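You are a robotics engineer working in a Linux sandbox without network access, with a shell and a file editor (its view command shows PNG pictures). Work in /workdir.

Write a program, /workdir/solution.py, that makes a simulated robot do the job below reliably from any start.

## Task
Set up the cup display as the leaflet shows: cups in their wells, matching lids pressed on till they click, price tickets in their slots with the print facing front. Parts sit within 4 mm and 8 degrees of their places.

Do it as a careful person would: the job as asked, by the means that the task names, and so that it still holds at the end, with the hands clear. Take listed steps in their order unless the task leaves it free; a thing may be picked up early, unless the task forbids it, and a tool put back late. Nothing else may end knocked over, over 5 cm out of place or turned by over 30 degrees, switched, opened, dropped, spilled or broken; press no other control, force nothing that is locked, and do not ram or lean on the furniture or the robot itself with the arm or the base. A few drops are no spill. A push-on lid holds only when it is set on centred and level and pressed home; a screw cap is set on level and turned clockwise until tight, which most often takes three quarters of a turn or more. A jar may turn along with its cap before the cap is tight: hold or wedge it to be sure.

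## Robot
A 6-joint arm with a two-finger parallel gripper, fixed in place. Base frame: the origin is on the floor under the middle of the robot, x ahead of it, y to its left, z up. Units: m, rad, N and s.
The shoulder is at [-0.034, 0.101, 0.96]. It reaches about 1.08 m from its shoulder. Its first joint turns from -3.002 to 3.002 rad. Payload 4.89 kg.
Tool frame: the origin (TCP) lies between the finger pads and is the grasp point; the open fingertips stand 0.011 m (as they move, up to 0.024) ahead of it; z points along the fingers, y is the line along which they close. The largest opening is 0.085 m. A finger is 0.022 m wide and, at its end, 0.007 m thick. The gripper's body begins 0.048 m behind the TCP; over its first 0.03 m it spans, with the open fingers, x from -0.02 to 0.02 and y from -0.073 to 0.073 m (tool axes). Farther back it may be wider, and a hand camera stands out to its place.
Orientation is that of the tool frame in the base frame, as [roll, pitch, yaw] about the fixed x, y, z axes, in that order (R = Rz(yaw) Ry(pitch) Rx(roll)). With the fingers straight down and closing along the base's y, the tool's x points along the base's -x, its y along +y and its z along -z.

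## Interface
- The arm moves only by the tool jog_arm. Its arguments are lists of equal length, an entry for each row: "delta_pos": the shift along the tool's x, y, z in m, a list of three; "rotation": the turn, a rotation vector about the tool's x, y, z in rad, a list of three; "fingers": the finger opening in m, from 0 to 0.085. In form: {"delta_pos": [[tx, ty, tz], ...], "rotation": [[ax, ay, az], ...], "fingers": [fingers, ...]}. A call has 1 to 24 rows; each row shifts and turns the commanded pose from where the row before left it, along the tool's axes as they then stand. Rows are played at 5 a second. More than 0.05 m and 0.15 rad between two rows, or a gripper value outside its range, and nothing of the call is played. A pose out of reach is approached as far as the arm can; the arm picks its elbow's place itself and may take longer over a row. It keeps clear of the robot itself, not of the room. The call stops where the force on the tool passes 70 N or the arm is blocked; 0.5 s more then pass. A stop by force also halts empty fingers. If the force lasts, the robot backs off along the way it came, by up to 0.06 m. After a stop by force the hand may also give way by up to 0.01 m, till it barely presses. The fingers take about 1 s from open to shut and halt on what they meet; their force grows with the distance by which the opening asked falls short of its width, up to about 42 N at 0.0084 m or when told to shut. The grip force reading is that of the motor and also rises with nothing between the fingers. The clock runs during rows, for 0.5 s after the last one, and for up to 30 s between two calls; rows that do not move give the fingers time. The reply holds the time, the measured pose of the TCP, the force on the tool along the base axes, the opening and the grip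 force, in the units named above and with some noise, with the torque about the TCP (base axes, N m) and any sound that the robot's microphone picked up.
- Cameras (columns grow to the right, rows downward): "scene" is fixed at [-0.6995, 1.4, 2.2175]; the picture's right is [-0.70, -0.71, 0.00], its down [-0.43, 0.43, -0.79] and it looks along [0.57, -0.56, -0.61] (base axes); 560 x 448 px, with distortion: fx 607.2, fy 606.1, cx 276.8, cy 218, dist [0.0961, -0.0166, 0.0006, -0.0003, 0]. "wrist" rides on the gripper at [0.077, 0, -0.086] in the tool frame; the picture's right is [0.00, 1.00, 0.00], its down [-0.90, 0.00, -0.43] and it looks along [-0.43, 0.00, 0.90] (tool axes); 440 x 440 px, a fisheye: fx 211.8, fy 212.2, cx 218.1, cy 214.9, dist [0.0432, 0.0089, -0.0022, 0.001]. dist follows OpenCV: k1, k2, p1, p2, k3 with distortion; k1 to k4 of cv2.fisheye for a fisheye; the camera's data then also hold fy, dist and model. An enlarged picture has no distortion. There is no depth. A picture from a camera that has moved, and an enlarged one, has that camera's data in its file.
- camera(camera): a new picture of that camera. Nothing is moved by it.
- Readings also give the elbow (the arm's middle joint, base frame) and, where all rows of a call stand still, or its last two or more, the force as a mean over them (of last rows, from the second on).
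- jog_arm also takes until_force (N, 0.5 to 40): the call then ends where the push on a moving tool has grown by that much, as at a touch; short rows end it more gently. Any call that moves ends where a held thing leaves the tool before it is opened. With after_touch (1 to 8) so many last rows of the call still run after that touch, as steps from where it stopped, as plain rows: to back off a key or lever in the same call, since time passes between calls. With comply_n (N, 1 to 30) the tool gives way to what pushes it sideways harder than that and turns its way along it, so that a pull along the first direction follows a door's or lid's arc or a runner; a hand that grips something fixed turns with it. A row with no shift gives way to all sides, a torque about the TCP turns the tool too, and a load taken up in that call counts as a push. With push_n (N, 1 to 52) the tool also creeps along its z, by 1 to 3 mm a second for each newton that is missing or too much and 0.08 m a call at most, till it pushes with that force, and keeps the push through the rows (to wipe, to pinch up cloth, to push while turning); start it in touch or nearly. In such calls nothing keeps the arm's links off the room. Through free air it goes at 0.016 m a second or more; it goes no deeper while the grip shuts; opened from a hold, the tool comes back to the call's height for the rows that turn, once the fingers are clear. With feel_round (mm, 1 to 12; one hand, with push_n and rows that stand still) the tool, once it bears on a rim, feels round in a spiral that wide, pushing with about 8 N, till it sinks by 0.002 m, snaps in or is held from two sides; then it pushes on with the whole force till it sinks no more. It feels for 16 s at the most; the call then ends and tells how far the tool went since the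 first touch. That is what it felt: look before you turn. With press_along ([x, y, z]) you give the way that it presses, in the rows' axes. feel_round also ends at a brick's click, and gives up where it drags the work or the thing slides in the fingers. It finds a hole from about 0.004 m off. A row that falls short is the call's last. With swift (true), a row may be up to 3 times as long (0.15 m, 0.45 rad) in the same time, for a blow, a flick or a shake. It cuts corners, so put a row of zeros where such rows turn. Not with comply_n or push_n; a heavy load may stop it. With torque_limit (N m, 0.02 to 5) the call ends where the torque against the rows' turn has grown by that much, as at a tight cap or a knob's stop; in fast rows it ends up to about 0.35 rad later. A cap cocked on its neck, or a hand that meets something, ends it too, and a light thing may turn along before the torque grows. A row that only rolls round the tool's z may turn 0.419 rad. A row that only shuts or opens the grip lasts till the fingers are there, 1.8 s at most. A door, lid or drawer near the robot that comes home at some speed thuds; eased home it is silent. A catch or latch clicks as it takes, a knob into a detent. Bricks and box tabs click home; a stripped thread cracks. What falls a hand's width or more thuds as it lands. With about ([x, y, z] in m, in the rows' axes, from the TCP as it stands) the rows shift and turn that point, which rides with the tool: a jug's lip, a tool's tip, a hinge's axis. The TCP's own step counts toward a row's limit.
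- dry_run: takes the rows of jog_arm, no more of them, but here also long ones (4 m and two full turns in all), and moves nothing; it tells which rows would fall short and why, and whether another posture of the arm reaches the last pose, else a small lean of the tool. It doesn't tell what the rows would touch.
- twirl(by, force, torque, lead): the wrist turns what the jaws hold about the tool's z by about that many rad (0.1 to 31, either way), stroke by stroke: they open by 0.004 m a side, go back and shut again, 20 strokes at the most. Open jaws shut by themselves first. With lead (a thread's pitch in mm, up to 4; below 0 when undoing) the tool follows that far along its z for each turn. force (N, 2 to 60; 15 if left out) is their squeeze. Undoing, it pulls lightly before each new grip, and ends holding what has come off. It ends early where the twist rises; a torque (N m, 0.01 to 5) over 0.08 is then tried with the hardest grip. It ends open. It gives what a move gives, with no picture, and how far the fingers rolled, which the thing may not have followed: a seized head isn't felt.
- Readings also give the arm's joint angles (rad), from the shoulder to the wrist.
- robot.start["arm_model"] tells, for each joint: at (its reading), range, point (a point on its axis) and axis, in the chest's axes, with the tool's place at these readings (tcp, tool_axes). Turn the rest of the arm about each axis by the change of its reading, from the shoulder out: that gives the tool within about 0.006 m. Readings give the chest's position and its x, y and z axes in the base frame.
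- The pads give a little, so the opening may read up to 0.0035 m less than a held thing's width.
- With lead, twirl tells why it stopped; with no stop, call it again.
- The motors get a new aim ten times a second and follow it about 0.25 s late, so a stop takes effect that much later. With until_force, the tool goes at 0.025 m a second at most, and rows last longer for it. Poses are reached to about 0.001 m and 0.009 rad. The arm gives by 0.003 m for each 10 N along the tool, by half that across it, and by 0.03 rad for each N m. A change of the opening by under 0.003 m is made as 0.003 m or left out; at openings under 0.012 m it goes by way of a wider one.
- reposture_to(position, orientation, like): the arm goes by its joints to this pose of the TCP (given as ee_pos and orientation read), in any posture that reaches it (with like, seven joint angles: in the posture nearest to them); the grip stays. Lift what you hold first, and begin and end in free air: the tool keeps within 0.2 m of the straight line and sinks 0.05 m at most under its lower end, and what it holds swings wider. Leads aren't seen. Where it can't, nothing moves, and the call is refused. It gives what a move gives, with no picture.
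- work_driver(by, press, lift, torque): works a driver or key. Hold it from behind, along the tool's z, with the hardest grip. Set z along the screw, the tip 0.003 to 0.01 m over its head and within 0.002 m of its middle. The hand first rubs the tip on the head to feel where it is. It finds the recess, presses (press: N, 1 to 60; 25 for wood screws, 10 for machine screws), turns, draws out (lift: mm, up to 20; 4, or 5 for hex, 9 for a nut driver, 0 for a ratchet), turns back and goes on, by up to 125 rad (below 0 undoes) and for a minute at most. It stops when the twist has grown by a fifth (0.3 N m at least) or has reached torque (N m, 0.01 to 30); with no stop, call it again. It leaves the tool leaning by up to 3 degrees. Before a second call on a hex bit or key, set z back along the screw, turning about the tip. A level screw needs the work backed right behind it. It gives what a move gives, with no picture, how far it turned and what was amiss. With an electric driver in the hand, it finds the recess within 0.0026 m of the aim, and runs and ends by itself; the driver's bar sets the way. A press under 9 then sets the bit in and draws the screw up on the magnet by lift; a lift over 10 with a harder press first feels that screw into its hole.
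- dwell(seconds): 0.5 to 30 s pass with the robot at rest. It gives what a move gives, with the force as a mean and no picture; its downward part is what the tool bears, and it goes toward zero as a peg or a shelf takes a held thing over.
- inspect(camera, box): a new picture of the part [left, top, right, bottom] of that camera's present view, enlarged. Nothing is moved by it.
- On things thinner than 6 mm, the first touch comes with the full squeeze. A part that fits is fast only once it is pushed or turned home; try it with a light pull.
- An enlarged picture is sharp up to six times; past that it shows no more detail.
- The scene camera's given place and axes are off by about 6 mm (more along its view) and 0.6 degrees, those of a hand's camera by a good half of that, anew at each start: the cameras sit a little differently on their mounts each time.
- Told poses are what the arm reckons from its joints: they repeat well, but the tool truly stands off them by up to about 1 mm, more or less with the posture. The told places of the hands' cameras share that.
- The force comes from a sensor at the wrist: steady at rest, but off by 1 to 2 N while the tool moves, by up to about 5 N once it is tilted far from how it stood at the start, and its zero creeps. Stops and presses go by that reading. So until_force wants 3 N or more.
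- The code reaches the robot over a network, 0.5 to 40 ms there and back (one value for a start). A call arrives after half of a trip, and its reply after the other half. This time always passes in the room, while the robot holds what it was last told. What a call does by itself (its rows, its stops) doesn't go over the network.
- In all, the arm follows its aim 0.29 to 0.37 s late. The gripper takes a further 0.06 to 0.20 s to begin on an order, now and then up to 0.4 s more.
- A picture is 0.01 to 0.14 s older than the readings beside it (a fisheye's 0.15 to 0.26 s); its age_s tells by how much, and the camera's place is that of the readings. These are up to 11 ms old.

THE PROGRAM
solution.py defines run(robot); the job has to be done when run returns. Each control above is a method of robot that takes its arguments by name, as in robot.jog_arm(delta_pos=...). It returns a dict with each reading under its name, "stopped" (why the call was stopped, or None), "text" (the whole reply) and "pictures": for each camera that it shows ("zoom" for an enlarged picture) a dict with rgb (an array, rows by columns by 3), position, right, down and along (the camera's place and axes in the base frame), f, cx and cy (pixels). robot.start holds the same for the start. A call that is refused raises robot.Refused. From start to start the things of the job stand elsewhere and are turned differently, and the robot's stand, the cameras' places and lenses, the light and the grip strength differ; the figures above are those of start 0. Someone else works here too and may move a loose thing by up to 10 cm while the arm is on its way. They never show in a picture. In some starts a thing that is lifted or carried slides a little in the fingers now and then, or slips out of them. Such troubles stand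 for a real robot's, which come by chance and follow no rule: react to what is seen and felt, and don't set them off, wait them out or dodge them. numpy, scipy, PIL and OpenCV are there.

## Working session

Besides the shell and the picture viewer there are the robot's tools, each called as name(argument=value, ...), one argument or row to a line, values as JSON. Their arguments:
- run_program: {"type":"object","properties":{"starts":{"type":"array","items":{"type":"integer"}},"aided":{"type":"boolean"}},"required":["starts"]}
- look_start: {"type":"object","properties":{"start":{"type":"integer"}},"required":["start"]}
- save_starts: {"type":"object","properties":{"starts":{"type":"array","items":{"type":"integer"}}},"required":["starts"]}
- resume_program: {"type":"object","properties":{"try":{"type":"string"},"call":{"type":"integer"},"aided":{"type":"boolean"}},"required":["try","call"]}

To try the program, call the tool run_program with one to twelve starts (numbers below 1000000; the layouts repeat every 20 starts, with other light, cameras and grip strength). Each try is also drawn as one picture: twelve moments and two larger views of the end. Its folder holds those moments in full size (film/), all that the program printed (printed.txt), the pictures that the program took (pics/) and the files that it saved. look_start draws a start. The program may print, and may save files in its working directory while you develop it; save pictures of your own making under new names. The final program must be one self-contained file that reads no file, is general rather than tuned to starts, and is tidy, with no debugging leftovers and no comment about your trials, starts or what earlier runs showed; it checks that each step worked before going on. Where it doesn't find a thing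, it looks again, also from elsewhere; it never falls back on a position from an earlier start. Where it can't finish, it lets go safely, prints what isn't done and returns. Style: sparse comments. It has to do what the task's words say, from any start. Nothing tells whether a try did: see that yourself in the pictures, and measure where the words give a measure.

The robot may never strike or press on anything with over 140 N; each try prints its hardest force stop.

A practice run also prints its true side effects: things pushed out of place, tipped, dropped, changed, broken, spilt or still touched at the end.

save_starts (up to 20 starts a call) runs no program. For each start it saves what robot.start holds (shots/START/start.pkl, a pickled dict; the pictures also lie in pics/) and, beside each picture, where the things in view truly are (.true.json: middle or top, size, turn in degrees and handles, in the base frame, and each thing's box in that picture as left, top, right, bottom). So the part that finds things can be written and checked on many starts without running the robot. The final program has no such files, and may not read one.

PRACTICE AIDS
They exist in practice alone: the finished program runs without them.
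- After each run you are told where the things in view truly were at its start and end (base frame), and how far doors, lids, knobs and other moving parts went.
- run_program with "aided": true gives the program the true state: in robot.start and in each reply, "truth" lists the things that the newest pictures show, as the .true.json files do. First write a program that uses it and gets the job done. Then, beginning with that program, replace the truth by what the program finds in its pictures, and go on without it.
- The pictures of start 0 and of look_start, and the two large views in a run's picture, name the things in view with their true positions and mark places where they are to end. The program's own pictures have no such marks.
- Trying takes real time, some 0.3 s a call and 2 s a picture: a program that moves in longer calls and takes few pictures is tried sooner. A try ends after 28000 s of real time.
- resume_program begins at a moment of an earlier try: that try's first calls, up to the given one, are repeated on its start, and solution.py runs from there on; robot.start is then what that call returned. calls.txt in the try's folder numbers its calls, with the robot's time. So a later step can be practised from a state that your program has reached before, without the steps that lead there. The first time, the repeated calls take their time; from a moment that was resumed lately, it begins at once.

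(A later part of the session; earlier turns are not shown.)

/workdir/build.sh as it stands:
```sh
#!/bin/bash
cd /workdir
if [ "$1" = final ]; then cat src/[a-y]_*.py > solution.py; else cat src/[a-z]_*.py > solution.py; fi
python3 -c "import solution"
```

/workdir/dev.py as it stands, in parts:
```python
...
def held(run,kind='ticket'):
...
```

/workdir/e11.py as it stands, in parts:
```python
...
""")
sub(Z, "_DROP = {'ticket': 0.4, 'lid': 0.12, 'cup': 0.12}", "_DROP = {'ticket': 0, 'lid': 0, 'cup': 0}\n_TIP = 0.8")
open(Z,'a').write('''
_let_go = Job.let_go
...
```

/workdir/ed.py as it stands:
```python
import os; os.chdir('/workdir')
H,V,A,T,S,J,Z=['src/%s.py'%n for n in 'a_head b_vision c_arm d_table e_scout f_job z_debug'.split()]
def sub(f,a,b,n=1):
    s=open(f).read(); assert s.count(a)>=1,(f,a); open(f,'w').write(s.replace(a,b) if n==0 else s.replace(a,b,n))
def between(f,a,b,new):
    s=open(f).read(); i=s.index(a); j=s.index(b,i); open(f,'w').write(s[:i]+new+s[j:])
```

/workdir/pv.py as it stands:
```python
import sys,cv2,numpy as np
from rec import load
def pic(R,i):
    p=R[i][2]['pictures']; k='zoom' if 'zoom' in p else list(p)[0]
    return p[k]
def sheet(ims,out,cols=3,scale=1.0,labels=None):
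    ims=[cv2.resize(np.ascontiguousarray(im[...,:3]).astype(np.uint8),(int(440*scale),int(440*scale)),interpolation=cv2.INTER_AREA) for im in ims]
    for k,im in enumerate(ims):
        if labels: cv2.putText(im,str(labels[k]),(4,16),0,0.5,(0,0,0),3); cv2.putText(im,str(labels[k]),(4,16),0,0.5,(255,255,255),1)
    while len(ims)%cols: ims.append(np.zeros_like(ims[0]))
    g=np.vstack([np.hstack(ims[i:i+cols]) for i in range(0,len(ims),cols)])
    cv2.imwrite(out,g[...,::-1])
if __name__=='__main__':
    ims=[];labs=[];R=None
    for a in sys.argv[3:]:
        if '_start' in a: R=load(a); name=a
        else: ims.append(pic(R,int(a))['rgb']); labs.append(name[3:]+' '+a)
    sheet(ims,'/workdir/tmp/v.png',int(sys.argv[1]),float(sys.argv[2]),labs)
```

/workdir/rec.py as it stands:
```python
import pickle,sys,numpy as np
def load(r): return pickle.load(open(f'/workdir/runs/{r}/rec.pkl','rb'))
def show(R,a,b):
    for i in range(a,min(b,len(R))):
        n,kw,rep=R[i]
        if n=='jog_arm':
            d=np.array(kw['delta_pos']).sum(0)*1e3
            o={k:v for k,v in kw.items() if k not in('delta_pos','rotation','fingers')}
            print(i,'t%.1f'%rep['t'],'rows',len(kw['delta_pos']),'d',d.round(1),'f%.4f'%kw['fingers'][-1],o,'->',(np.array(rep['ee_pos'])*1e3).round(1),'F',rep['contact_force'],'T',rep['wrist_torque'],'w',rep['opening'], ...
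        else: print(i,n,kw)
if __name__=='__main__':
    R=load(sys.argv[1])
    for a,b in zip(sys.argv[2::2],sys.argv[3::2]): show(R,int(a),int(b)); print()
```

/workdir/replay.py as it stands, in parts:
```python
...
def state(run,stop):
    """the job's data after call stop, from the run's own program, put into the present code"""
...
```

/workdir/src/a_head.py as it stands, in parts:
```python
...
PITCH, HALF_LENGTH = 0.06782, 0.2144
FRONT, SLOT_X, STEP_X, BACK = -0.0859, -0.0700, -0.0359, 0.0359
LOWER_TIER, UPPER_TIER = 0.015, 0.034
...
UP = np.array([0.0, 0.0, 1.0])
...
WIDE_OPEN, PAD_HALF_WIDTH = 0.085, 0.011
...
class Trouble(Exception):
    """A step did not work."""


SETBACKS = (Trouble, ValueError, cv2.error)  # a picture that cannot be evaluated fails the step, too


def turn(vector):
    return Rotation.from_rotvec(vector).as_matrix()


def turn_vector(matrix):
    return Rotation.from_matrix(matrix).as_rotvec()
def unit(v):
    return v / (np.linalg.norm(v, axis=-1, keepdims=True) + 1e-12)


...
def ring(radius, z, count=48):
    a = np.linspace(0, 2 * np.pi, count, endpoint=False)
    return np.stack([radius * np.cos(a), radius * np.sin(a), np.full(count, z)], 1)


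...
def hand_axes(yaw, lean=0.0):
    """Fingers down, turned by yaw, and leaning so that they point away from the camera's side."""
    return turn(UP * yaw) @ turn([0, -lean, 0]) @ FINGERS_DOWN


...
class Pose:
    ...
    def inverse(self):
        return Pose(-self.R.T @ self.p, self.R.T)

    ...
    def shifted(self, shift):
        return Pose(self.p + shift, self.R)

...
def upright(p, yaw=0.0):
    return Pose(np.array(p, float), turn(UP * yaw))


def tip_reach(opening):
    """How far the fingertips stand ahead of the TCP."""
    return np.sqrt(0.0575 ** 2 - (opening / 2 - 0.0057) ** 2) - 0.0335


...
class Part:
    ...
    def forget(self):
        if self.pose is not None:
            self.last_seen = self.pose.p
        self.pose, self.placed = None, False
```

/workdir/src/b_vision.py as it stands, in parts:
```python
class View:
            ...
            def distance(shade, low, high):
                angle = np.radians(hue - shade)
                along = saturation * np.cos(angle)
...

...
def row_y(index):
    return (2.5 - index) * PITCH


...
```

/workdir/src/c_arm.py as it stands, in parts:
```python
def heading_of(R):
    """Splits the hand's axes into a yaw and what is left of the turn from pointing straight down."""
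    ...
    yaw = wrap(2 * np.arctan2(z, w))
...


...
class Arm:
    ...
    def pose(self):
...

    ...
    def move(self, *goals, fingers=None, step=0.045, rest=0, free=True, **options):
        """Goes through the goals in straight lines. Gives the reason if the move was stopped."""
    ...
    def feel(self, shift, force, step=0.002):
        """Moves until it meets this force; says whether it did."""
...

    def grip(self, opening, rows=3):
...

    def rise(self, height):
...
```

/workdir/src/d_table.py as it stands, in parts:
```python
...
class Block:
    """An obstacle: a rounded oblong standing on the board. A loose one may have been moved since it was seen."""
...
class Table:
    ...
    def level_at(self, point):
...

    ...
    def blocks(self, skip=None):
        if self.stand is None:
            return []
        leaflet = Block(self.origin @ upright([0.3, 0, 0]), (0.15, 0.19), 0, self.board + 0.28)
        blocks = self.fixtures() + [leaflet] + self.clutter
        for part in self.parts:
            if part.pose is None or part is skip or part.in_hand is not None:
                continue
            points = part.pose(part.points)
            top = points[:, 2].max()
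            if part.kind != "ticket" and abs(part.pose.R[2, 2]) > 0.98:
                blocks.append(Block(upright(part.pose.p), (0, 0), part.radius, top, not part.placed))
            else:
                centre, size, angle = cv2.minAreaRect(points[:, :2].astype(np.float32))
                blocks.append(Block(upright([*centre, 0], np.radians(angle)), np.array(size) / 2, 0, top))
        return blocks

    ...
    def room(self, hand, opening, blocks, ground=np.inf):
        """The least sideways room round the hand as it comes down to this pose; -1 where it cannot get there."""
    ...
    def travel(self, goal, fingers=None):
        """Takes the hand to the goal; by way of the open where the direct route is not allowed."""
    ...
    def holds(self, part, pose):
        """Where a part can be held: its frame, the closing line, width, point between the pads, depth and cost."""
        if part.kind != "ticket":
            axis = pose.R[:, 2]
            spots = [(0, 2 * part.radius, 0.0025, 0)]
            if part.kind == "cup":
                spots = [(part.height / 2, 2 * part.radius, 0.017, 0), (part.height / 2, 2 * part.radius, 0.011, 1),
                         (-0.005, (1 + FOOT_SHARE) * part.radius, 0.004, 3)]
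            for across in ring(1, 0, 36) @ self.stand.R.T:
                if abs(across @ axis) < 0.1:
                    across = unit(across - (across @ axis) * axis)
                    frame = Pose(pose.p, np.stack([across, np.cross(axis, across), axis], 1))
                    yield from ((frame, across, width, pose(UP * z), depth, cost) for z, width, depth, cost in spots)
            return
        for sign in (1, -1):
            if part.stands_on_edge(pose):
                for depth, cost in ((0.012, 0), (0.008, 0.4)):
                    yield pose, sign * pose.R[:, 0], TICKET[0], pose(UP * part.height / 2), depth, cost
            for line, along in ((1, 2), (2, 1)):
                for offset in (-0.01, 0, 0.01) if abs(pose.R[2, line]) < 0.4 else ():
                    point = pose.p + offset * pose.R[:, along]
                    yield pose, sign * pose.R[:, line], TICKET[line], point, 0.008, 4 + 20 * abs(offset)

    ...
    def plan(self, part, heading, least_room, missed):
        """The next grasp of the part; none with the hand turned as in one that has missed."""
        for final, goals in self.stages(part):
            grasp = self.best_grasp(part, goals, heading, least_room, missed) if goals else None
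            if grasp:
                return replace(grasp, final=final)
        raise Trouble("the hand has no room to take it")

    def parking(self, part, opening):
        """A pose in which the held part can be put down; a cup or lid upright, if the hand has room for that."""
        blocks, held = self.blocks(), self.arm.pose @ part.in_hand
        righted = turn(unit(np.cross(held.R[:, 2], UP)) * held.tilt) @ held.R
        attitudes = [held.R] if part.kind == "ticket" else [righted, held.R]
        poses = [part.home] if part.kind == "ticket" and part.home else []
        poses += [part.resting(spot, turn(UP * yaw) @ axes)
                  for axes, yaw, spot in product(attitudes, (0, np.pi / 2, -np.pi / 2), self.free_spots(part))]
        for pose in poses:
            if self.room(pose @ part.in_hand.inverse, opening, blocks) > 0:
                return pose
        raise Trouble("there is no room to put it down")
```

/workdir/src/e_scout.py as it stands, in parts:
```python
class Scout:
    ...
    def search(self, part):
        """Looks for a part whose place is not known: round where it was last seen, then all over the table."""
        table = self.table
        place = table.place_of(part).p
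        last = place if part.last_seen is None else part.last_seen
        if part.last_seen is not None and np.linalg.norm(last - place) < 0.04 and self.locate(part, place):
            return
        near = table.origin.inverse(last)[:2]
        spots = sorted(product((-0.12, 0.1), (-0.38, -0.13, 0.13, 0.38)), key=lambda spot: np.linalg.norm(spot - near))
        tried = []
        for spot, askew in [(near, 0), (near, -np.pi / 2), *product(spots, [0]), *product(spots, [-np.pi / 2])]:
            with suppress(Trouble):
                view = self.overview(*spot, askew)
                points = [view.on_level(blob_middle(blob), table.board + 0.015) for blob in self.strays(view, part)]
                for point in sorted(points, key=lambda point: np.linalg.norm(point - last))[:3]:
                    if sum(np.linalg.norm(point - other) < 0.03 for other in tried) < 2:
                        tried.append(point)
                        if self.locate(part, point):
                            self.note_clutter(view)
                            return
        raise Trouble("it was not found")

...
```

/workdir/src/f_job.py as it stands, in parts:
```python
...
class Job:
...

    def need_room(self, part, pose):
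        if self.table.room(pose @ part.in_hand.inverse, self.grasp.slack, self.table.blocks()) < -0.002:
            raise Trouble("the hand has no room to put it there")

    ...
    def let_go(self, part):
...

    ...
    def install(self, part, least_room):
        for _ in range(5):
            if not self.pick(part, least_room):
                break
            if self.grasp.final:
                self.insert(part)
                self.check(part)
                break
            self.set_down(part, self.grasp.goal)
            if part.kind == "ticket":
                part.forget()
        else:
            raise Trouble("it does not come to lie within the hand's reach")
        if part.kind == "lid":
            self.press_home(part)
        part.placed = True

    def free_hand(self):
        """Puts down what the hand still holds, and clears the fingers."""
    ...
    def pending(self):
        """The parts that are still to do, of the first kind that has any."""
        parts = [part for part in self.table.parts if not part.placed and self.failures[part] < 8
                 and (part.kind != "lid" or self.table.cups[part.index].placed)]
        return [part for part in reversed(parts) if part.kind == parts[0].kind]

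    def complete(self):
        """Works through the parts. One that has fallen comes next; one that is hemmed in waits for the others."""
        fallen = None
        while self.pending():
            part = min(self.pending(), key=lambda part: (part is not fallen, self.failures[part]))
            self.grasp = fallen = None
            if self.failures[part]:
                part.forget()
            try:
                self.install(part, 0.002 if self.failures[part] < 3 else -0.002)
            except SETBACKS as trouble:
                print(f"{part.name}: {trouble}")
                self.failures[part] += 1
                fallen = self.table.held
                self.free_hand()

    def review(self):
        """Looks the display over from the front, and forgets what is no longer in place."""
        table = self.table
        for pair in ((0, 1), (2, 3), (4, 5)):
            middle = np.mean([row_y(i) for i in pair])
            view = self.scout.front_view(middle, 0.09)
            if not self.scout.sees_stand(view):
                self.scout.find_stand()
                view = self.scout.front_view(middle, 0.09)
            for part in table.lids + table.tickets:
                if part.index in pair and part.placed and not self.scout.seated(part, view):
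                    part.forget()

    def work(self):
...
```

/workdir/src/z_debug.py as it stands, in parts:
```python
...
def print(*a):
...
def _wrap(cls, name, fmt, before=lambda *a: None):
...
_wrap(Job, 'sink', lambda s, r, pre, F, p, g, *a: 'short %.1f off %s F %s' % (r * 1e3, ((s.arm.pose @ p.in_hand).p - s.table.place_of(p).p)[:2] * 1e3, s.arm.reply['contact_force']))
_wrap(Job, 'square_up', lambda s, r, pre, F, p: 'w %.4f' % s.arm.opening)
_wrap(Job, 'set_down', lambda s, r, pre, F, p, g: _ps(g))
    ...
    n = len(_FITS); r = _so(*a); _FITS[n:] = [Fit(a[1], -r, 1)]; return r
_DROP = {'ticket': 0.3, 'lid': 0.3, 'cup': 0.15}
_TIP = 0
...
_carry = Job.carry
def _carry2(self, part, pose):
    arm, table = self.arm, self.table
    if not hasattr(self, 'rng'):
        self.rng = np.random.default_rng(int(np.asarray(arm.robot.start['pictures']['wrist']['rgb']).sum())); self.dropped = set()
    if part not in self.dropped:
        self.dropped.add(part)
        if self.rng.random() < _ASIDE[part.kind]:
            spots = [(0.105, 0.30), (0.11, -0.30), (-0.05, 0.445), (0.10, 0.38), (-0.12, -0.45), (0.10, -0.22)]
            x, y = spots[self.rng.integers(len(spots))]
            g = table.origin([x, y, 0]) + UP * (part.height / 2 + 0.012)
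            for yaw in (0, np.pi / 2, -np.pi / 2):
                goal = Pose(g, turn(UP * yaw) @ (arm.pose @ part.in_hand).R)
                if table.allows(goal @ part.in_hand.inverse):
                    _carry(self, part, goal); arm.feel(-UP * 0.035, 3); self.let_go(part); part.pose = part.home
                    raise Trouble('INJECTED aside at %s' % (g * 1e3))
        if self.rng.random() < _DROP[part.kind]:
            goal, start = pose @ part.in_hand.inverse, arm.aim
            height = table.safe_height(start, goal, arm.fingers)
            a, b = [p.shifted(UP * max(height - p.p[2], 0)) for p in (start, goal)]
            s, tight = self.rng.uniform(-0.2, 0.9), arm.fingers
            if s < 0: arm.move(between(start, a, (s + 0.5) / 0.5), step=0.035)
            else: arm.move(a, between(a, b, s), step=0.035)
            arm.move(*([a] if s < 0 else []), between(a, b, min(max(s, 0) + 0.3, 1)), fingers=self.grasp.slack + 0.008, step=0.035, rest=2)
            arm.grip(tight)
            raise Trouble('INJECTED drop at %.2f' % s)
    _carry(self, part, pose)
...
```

```bash
cd /workdir && python3 rec.py 032_start10 366 460 | cut -c1-170 | grep -n "inspect" | head -30; python3 pv.py 3 1.2 032_start10 371 378 402 444
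```

```text
6:371 inspect {'camera': 'wrist', 'box': [134, 175, 295, 336]}
13:378 inspect {'camera': 'wrist', 'box': [132, 176, 298, 341]}
19:384 inspect {'camera': 'wrist', 'box': [133, 176, 298, 342]}
26:391 inspect {'camera': 'wrist', 'box': [120, 35, 311, 226]}
28:393 inspect {'camera': 'wrist', 'box': [120, 35, 311, 226]}
31:396 inspect {'camera': 'wrist', 'box': [121, 34, 312, 226]}
33:398 inspect {'camera': 'wrist', 'box': [121, 35, 312, 226]}
35:400 inspect {'camera': 'wrist', 'box': [96, 53, 338, 295]}
37:402 inspect {'camera': 'wrist', 'box': [133, 177, 298, 342]}
43:408 inspect {'camera': 'wrist', 'box': [131, 173, 299, 341]}
49:414 inspect {'camera': 'wrist', 'box': [131, 173, 300, 342]}
57:422 inspect {'camera': 'wrist', 'box': [131, 173, 300, 342]}
65:430 inspect {'camera': 'wrist', 'box': [130, 173, 301, 344]}
73:438 inspect {'camera': 'wrist', 'box': [130, 173, 301, 344]}
79:444 inspect {'camera': 'wrist', 'box': [130, 173, 301, 344]}
90:455 inspect {'camera': 'wrist', 'box': [152, 131, 279, 258]}
92:457 inspect {'camera': 'wrist', 'box': [153, 132, 279, 258]}
94:459 inspect {'camera': 'wrist', 'box': [153, 132, 279, 258]}
```

View /workdir/tmp/v.png

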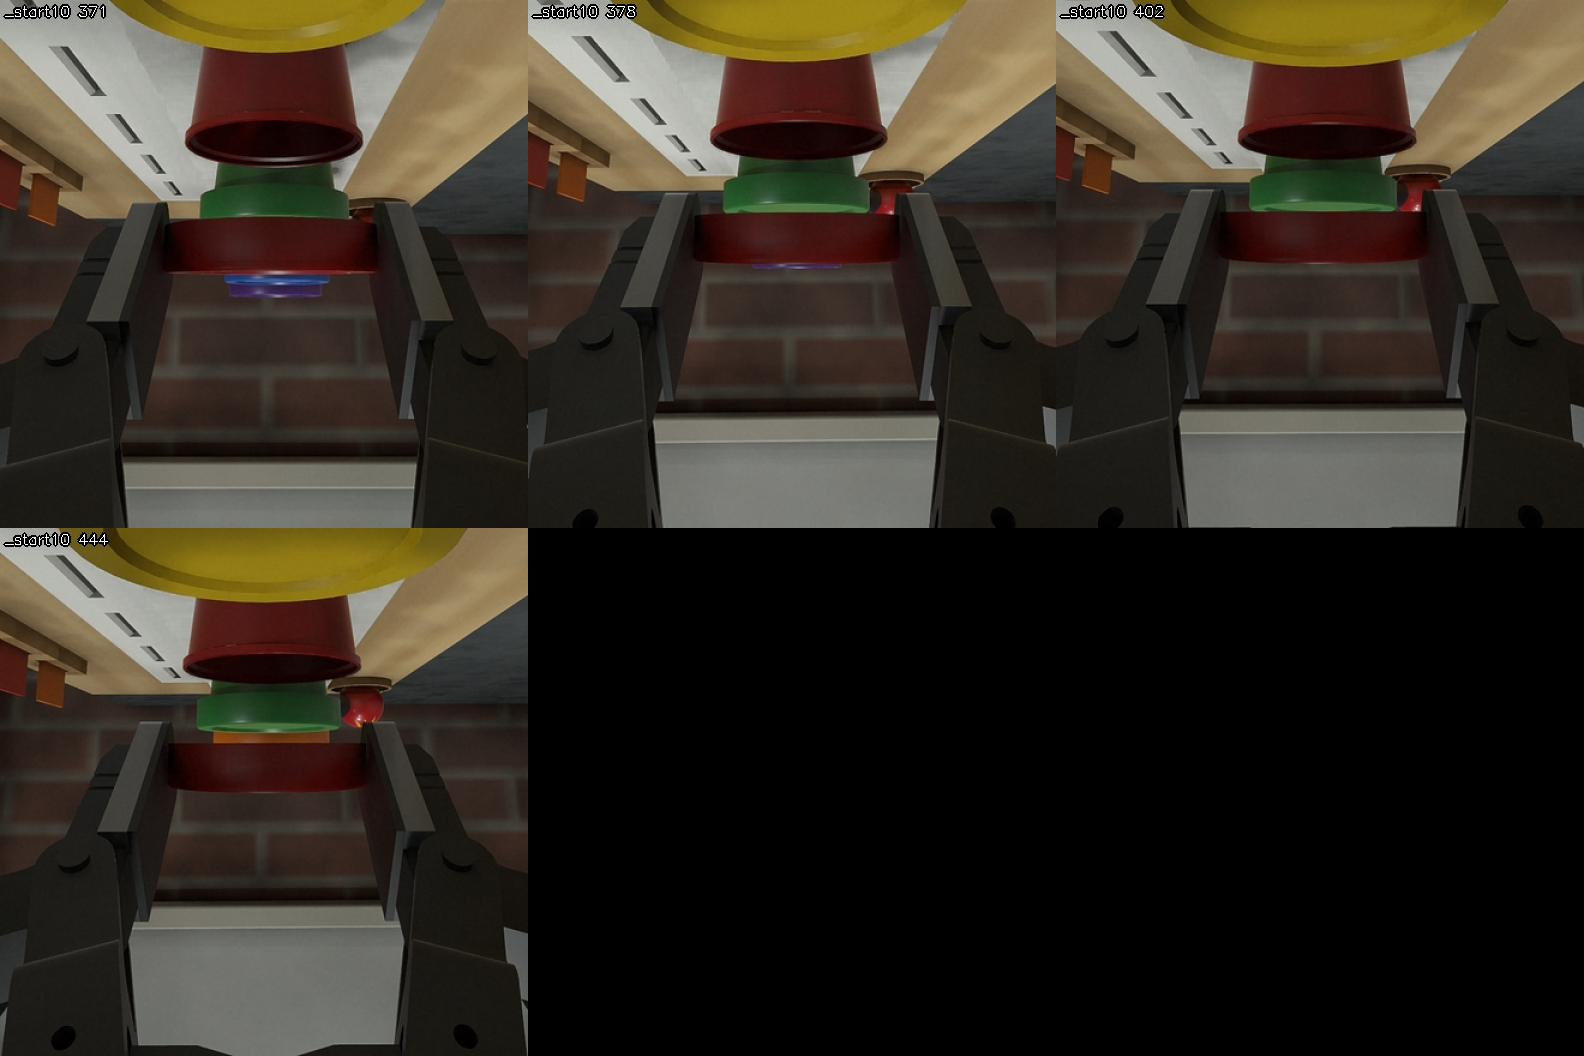

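```bash
cd /workdir && sed -n '/orange ticket/,$p' runs/032_start17/log.txt | cut -c1-220 | head -40; ls runs/032_start17 | head; cat src/b_vision.py | sed -n '/^def fit_held/,/^def /p'
```

```text
  [420 744s] confirm orange ticket True sup [1.0] [667.49 -80.9  752.97] [0.1 0.1 0. ]
  [423 750s] close_on True w 0.0020 rise 45
  [423 750s] pick orange ticket w 0.0020 f 37 yaw -90 lean 0 final True in_hand [-0.07 -0.   29.93] [-127.3 -127.3    0.1]
>> orange ticket: INJECTED drop at 0.78
  [436 772s] locate orange ticket at [748.82  25.43 748.27] True sup [0.35, 0.9, 0.98, 0.91, 0.92, 1.0, 0.95, -0.39, -0.93, -1.0, -0.89, -0.92, -1.0, -0.94] [755.61  25.85 749.27] [ 0.4 90.  -0.4]
  [436 772s] search orange ticket [755.61  25.85 749.27] [ 0.4 90.  -0.4]
  [438 776s] confirm orange ticket True sup [1.0] [756.36  25.96 748.02] [ 0.5 90.  -0.5]
  [440 778s] confirm orange ticket True sup [1.0] [756.33  25.87 748.45] [ 0.6 90.  -0.6]
  [442 781s] close_on False w 0.0545 rise 45
  [450 794s] locate orange ticket at [756.33  25.87 748.45] True sup [0.43, 0.88, 0.96, 1.0, 0.82, 0.99, 1.0, -0.48, -0.98, -0.96, -0.92, -0.85, -1.0, -0.91] [755.82  25.62 749.27] [ 0.5 90.  -0.5]
>> orange ticket: the hand has no room to take it
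  [452 798s] confirm green ticket True sup [1.0] [667.78 245.12 752.98] [0.  0.1 0. ]
  [455 804s] close_on True w 0.0020 rise 48
  [455 804s] pick green ticket w 0.0020 f 38 yaw -90 lean -0 final True in_hand [ 0.32  0.   29.62] [-127.3 -127.3    0.1]
  [457 807s] weigh_grip True w 0.0020 sup [] change [ 0.   0.6 -0. ] [ 0.  0. -0.]
  [457 807s] sees_stand True
  [460 812s] sink short -0.6 off [ 0.34 -0.46] F [-1.7, -0.4, 0.5]
  [464 820s] seated green ticket True sup 0.93 [ 0.85 -0.   -1.27] [-0.   0.2 -0.1]
  [464 820s] leans False -0.30
  [466 824s] confirm red ticket True sup [0.95] [667.28 -15.51 752.99] [ 0.  -0.2  0.4]
  [469 830s] close_on True w 0.0020 rise 45
  [469 830s] pick red ticket w 0.0020 f 37 yaw -89 lean 0 final True in_hand [ 0.18  0.   30.01] [-127.3 -127.3    0. ]
  [471 834s] weigh_grip True w 0.0020 sup [] change [-0.44 -0.    0.  ] [ 0. -0. -0.]
  [471 834s] sees_stand True
  [475 840s] sink short -1.1 off [ 0.21 -0.15] F [-1.1, -1.2, 0.6]
  [479 848s] seated red ticket True sup 0.98 [ 0.97  0.27 -1.71] [-0.   0.3 -0. ]
  [479 848s] leans False -0.52
  [481 852s] confirm yellow ticket True sup [1.0] [667.49 114.79 753.09] [0.  0.1 0. ]
  [484 858s] close_on True w 0.0020 rise 45
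  [484 858s] pick yellow ticket w 0.0020 f 38 yaw -90 lean -0 final True in_hand [-0.31  0.   29.5 ] [-127.3 -127.3    0. ]
  [486 861s] weigh_grip True w 0.0020 sup [] change [ 0.29  0.1  -0.  ] [0. 0. 0.]
  [486 861s] sees_stand True
  [489 866s] sink short -0.3 off [-0.71  0.27] F [-0.1, -1.1, 1.2]
  [494 876s] seated yellow ticket True sup 1.00 [ 0.31  0.11 -1.76] [ 0.   0.2 -0.1]
  [494 876s] leans False -1.08
  [500 886s] locate orange ticket at [751.4   48.56 756.67] True sup [0.46, 0.89, 0.94, 0.98, 0.87, 0.97, 0.99, -0.51, -0.95, -0.98, -1.0, -0.94, -0.91, -0.99] [755.55  26.14 749.27] [ 0.6 90.  -0.6]
  [500 886s] search orange ticket [755.55  26.14 749.27] [ 0.6 90.  -0.6]
  [502 890s] confirm orange ticket True sup [1.0] [756.07  25.99 748.45] [ 0.5 90.  -0.5]
  [504 892s] confirm orange ticket True sup [1.0] [756.08  26.16 748.31] [ 0.6 90.  -0.6]
  [506 896s] close_on False w 0.0540 rise 45
calls.txt
film
film.png
log.txt
pics
printed.txt
rec.pkl
solution.py
def fit_held(part, view, pivot, roll):
    """Fits a held part, which may have slid in the fingers or swung about their closing line through the pivot."""
    hand = view.hand
    best = fit_outline(part, hand @ part.in_hand, [view], (0.001, 0.0007, 0.0007, 0.01, 0.015, roll), hand.R)
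    for swing in sorted(np.arange(-6, 7) / (4 if part.kind == "cup" else 8), key=abs):
        swung = hand @ Pose(pivot, turn([0, swing, 0])) @ part.in_hand.shifted(-pivot)
        fit = fit_outline(part, swung, [view], (0.005, 0.0007, 0.005, 0.02, 0.2, roll), hand.R,
                          reaches=(16, 12, 8, 5, 3, 2, 2))
        best = fit if fit.support > best.support + 0.08 else best
        if best.support > (0.6 if part.kind == "cup" else 0.8):
            break
    return best


def support_of(part, pose, views, hidden):
```

```bash
cd /workdir && grep -m1 survey runs/032_start17/log.txt | cut -c1-200; python3 rec.py 032_start17 430 445 | cut -c1-200; python3 pv.py 3 1.2 032_start17 432 434 436 438 440 450
```

```text
  [23 32s] survey [821.28  82.45 733.27] [-0.   0.3 -0. ] mount [-2.35  4.87  9.7  -3.65 -7.76  3.92] white [104.72 102.14  93.14]
430 inspect {'camera': 'wrist', 'box': [98, 51, 341, 293]}
431 t765.4 rows 12 d [  7.1 -80.7  75. ] f0.0850 {} -> [735.2 -15.3 888.5] F [-2.5, -0.5, 0.4] T [0.07, -0.33, -0.09] w 0.0853 0.1  
432 inspect {'camera': 'wrist', 'box': [156, 130, 282, 256]}
433 t768.5 rows 12 d [-5.4 48.4  1.2] f0.0850 {} -> [706.1  27.7 887.9] F [-0.9, 0.0, 0.7] T [0.04, -0.14, 0.01] w 0.0853 0.1  
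434 inspect {'camera': 'wrist', 'box': [155, 130, 282, 256]}
435 t771.7 rows 12 d [-5.4 48.3  1.1] f0.0850 {} -> [740.1  67.5 888.2] F [-1.5, -0.7, -0.3] T [0.12, -0.26, 0.06] w 0.0853 0.0  
436 inspect {'camera': 'wrist', 'box': [155, 130, 281, 256]}
437 t776.3 rows 15 d [-23.7 -25.6  76.5] f0.0700 {} -> [745.8  25.9 814.8] F [-1.7, -0.1, 0.9] T [0.02, -0.26, -0.01] w 0.0704 0.1  
438 inspect {'camera': 'wrist', 'box': [163, 164, 281, 283]}
439 t778.2 rows 3 d [-10.8   0.1  -0. ] f0.0700 {} -> [756.7  25.9 814.9] F [-1.5, -0.1, 0.6] T [0.0, -0.21, -0.01] w 0.0704 0.0  
440 inspect {'camera': 'wrist', 'box': [161, 150, 282, 271]}
441 t779.6 rows 2 d [ 0.  -0.1  8. ] f0.0540 {} -> [756.9  25.7 807.2] F [-0.8, -0.8, 0.2] T [0.14, -0.13, -0.01] w 0.0545 0.0  
442 t781.3 rows 7 d [ 0.  0. 30.] f0.0540 {'until_force': 5} -> [757.   25.7 792.7] F [-2.2, -0.1, 1.1] T [-0.02, -0.33, 0.0] w 0.0545 0.2 stopped in row 5: the force on the tool changed by as much a 
443 t782.3 rows 2 d [  0.    0.  -22.2] f0.0540 {} -> [756.6  25.7 815.5] F [-1.6, -0.1, 0.2] T [0.0, -0.22, -0.01] w 0.0545 0.0  
444 t783.2 rows 1 d [  0.  -0. -30.] f0.0540 {} -> [756.7  25.8 845.2] F [-1.2, 0.2, 0.5] T [-0.01, -0.17, -0.02] w 0.0545 0.1  
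```

View /workdir/tmp/v.png

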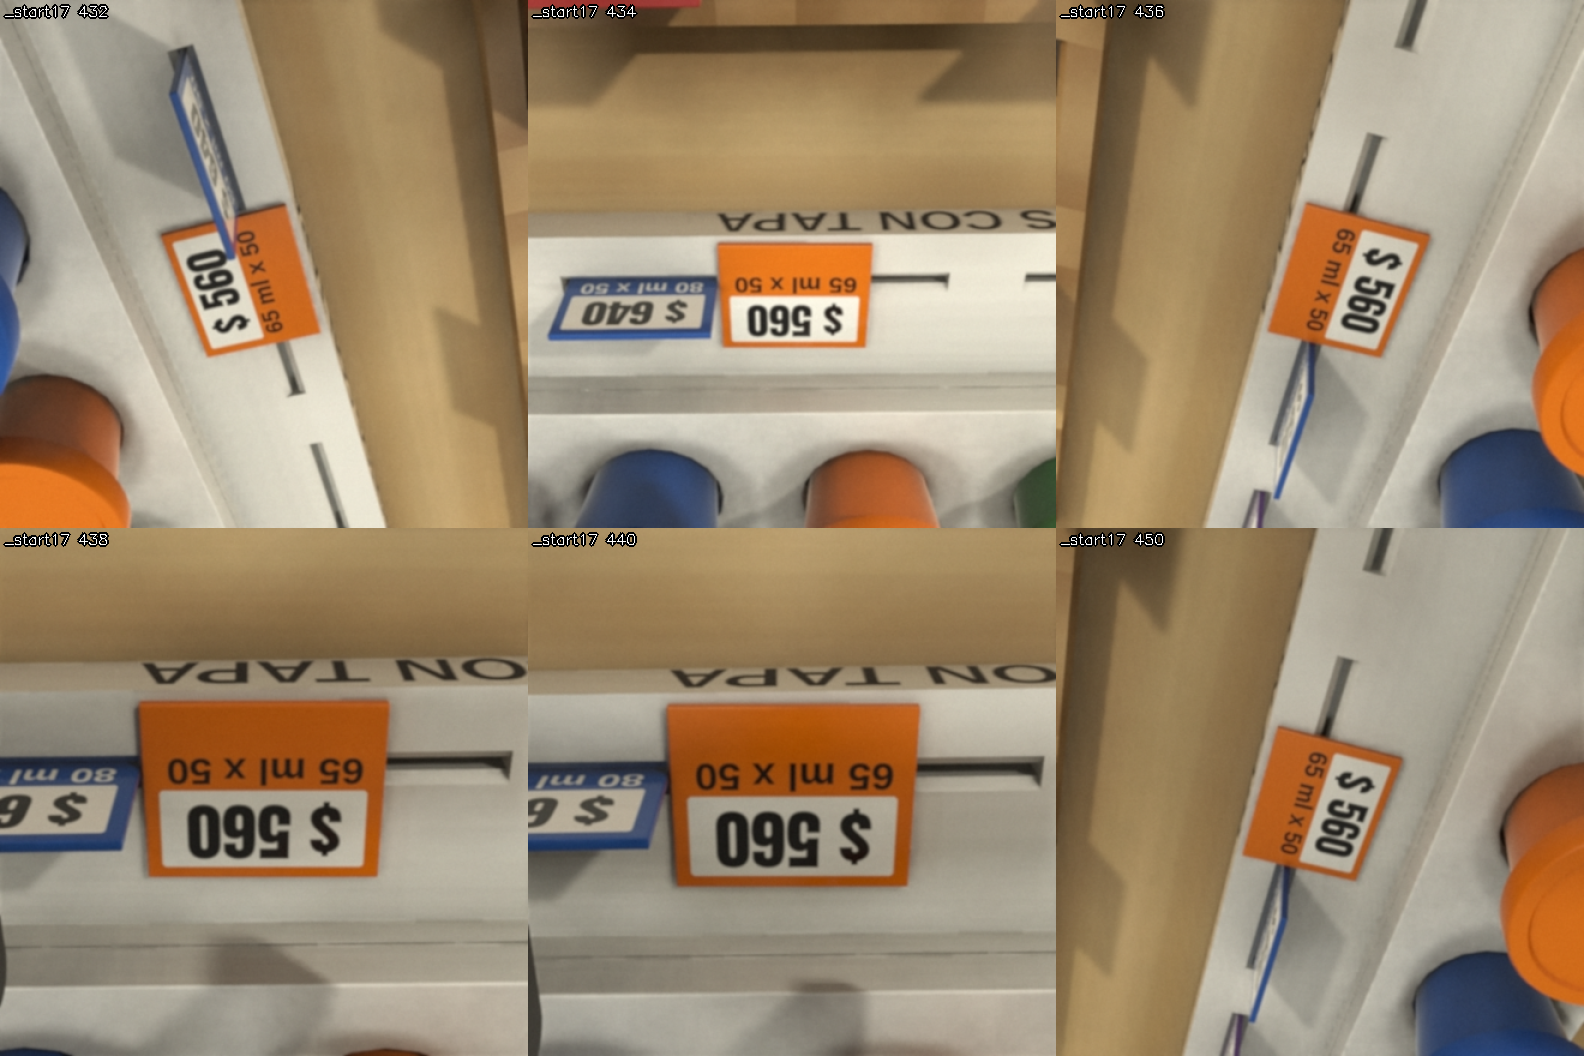

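```bash
cd /workdir && rm -rf old/src_032 && cp -r src old/src_032 && cat > e12.py <<'EOF'
from ed import *
sub(H,'''    """A step did not work."""

''','''    """A step did not work."""


class HemmedIn(Trouble):
    """The fingers cannot get round a part."""


class Lost(Trouble):
    """A part is nowhere to be seen."""

''')
sub(S,'raise Trouble("it was not found")','raise Lost("it was not found")')
sub(T,'raise Trouble("the hand has no room to take it")','raise HemmedIn("the hand has no room to take it")')
sub(T,'''                blocks.append(Block(upright([*centre, 0], np.radians(angle)), np.array(size) / 2, 0, top))
''','''                half = np.maximum(size, PAD_HALF_WIDTH) / 2  # nothing may slip between the points of the hand
                blocks.append(Block(upright([*centre, 0], np.radians(angle)), half, 0, top))
''')
sub(T,'''        if part.kind != "ticket":
            yield True, [place, place @ upright(np.zeros(3), np.pi)]
        elif part.pose.R[2, 0] < 0.5:
            yield True, [place]
''','''        if part.kind == "cup" or part.kind == "lid" and part.pose.tilt < 0.6:
            yield True, [place, place @ upright(np.zeros(3), np.pi)]
        elif part.kind == "ticket" and part.pose.R[2, 0] < 0.5:
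            yield True, [place]
''')
sub(T,'''        attitudes = [held.R] if part.kind == "ticket" else [righted, held.R]
''','''        hanging = hand_axes(self.facing) @ part.in_hand.R
        attitudes = [held.R, hanging] if part.kind == "ticket" else [righted, held.R, hanging]
''')
sub(T,'''    def parking(self, part, opening):
''','''    def way_out(self, part):
        """Where the shut fingers can bear on a part that lies flat, and the shift that frees it most on its level."""
        def gaps(shift):
            return np.array([min(block.distance(top + shift), 0.06) for block in beside])

        top, level = np.r_[part.pose.p[:2], part.pose(part.points)[:, 2].max()], self.level_at(part.pose.p)
        beside = [block for block in self.blocks(part) if block.top > level + 0.002]
        least = np.minimum(gaps(0), 0.03) - 0.001
        shifts = [shift for length in (0.01, 0.02, 0.03) for shift in ring(length, 0, 16)
                  if top[2] < level + 0.014 and self.level_at(top + shift + 0.004 * unit(shift)) == level
                  and gaps(shift).sum() > gaps(0).sum() + 0.004 and (gaps(shift / 2) > least).all()
                  and (gaps(shift) > least).all()]
        for shift, yaw in product(sorted(shifts, key=lambda shift: (1 / gaps(shift)).sum()), (0, -1, 1)):
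            hand = Pose(top + UP * tip_reach(0), hand_axes(self.facing + yaw * np.pi / 2))
            if min(self.room(hand.shifted(shift * share), 0, beside) for share in (0, 0.5, 1)) > 0:
                return hand, shift
        raise Trouble("it cannot be drawn out")

    def parking(self, part, opening):
''')
sub(J,'''    def need_room(self, part, pose):
''','''    def draw_out(self, part):
        """Slides a hemmed-in part to a roomier spot under the fingertips."""
        arm = self.arm
        hand, shift = self.table.way_out(part)
        self.table.travel(hand.shifted(UP * 0.05), 0)
        if not arm.move(hand.shifted(UP * 0.007), step=0.005, until_force=5) and arm.feel(-UP * 0.014, 4, step=0.001):
            arm.move(arm.aim.shifted(shift), step=0.003, rest=1, free=False)
        arm.rise(0.05)
        part.pose = part.pose.shifted(shift)
        part.forget()

    def need_room(self, part, pose):
''')
between(J,'    def complete(self):','    def review(self):','''    def complete(self):
        """Works through the parts. One that has fallen comes next; one that is hemmed in first waits for the others."""
        urgent = None
        while self.pending():
            part = min(self.pending(), key=lambda part: (part is not urgent, self.failures[part]))
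            self.grasp = urgent = None
            if self.failures[part]:
                part.forget()
            try:
                self.install(part, 0.002 if self.failures[part] < 4 else -0.002)
            except SETBACKS as trouble:
                print(f"{part.name}: {trouble}")
                self.failures[part] += 3 if isinstance(trouble, Lost) else 1
                urgent = self.table.held
                self.free_hand()
                if isinstance(trouble, HemmedIn) and self.failures[part] > 1:
                    with suppress(Trouble):
                        self.draw_out(part)
                        urgent = part

''')
sub(J,'self.failures[part] < 8','self.failures[part] < 9')
sub(J,'''        for _ in range(5):
            if not self.pick''','''        for _ in range(6):
            if not self.pick''')
sub(Z,"_wrap(Job, 'square_up'","_wrap(Job, 'draw_out', lambda s, r, pre, F, p: 'from %s to %s calls %d' % (pre[0] * 1e3, p.last_seen * 1e3, len(_REC) - pre[1]), lambda s, p: (p.pose.p, len(_REC)))\n_wrap(Job, 'square_up'")
sub(Z,"        if self.rng.random() < _DROP[part.kind]:\n","""        if part.index < 5 and self.rng.random() < _LAY[part.kind]:
            if part.kind == 'ticket':
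                g = table.stand @ Pose(np.array([FRONT + 0.003, row_y(part.index) + self.rng.uniform(-0.028, -0.012), LOWER_TIER + 0.002]), turn(UP * self.rng.uniform(-0.3, 0.3)) @ turn([0, 0.3, 0])) @ upright([0, 0, 0.018])
                _carry(self, part, g.shifted(UP * 0.012)); arm.feel(-UP * 0.02, 3); self.let_go(part); arm.grip(0); part.in_hand = self.grasp.in_hand
            else:
                g = table.stand @ upright([self.rng.choice([0.031, -0.032]), row_y(part.index) - PITCH / 2, UPPER_TIER + 0.04])
                _carry(self, part, Pose(g.p, (arm.pose @ part.in_hand).R)); self.let_go(part); arm.grip(0); part.in_hand = self.grasp.in_hand
            raise Trouble('INJECTED lay')
        if self.rng.random() < _DROP[part.kind]:
""")
sub(Z,"_DROP = {'ticket': 0.3, 'lid': 0.3, 'cup': 0.15}","_DROP = {'ticket': 0, 'lid': 0, 'cup': 0}\n_LAY = {'ticket': 0.4, 'lid': 0.2, 'cup': 0}")
EOF
python3 e12.py && ./build.sh && cat > t38.py <<'EOF'
from dev import *
from replay import state
import time
for run,call,name in (('032_start17',438,'orange ticket'),('032_start10',328,'red lid'),('032_start10',365,'red lid'),('032_start10',351,'red lid')):
    job,R,cal=state(run,call); tb=job.table; p=[q for q in tb.parts if q.name==name][0]; print(run,call,p.pose.p, tb.stand.inverse(p.pose.p))
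    def show(lr):
        t=time.time()
        try:
            g=tb.plan(p,None,lr,[]); h=g.goal@g.in_hand.inverse
            print('  ',lr,'final',g.final,'w',g.width,'pick',np.degrees(heading_of(g.hand.R)[0]).round(),np.degrees(heading_of(g.hand.R)[1]).round(),g.touches_down,'put',np.degrees(heading_of(h.R)[0]).round(),np.degrees(heading_of(h.R)[1]).round(),(g.goal.p*1e3).round(),g.goal.R[:,2],'%.1fs'%(time.time()-t))
        except Trouble as e: print('  ',lr,e,'%.1fs'%(time.time()-t))
    show(0.002); show(-0.002)
    try:
        t=time.time(); h,s=tb.way_out(p); print('  way',s*1e3,np.degrees(heading_of(h.R)[0]),'%.1fs'%(time.time()-t)); p.pose=p.pose.shifted(s); show(0.002)
    except Trouble as e: print('  ',e)
EOF
python3 t38.py
```

```text
032_start17 438 [0.76 0.03 0.75] [-0.06 -0.06  0.01]
   0.002 the hand has no room to take it 1.3s
   -0.002 final False w 0.044 pick -1.0 [-0.  0. -0.] True put -90.0 [ 0. -0. -0.] [671. 440. 734.] [-0. -1.  0.] 0.5s
  way [-11.48  27.72   0.  ] -0.0122509025923775 0.1s
   0.002 final False w 0.044 pick -1.0 [-0.  0. -0.] True put -90.0 [ 0. -0. -0.] [671. 440. 734.] [-0. -1.  0.] 0.3s
032_start10 328 [0.65 0.05 0.77] [0.03 0.07 0.04]
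   0.002 the hand has no room to take it 2.9s
   -0.002 final False w 0.0456 pick -90.0 [ 0. -0. -0.] False put -90.0 [-0.  0.  0.] [470. 258. 738.] [ 0. -0. -1.] 2.9s
   it cannot be drawn out
032_start10 365 [0.47 0.26 0.76] [-0.15  0.27  0.02]
   0.002 final False w 0.0456 pick -90.0 [-0. 52. -0.] False put -90.0 [ -0. -38.  -0.] [470. 258. 738.] [0. 0. 1.] 0.1s
   -0.002 final False w 0.0456 pick -90.0 [-0. 52. -0.] False put -90.0 [ -0. -38.  -0.] [470. 258. 738.] [0. 0. 1.] 0.1s
   it cannot be drawn out
032_start10 351 [0.47 0.26 0.74] [-0.15  0.27  0.  ]
   0.002 final False w 0.0456 pick -90.0 [-0. 52.  0.] True put -90.0 [ -0. -38.  -0.] [470. 258. 756.] [ 0. -1.  0.] 4.8s
   -0.002 final False w 0.0456 pick -90.0 [-0. 52.  0.] True put -90.0 [ -0. -38.  -0.] [470. 258. 756.] [ 0. -1.  0.] 4.4s
   it cannot be drawn out
```

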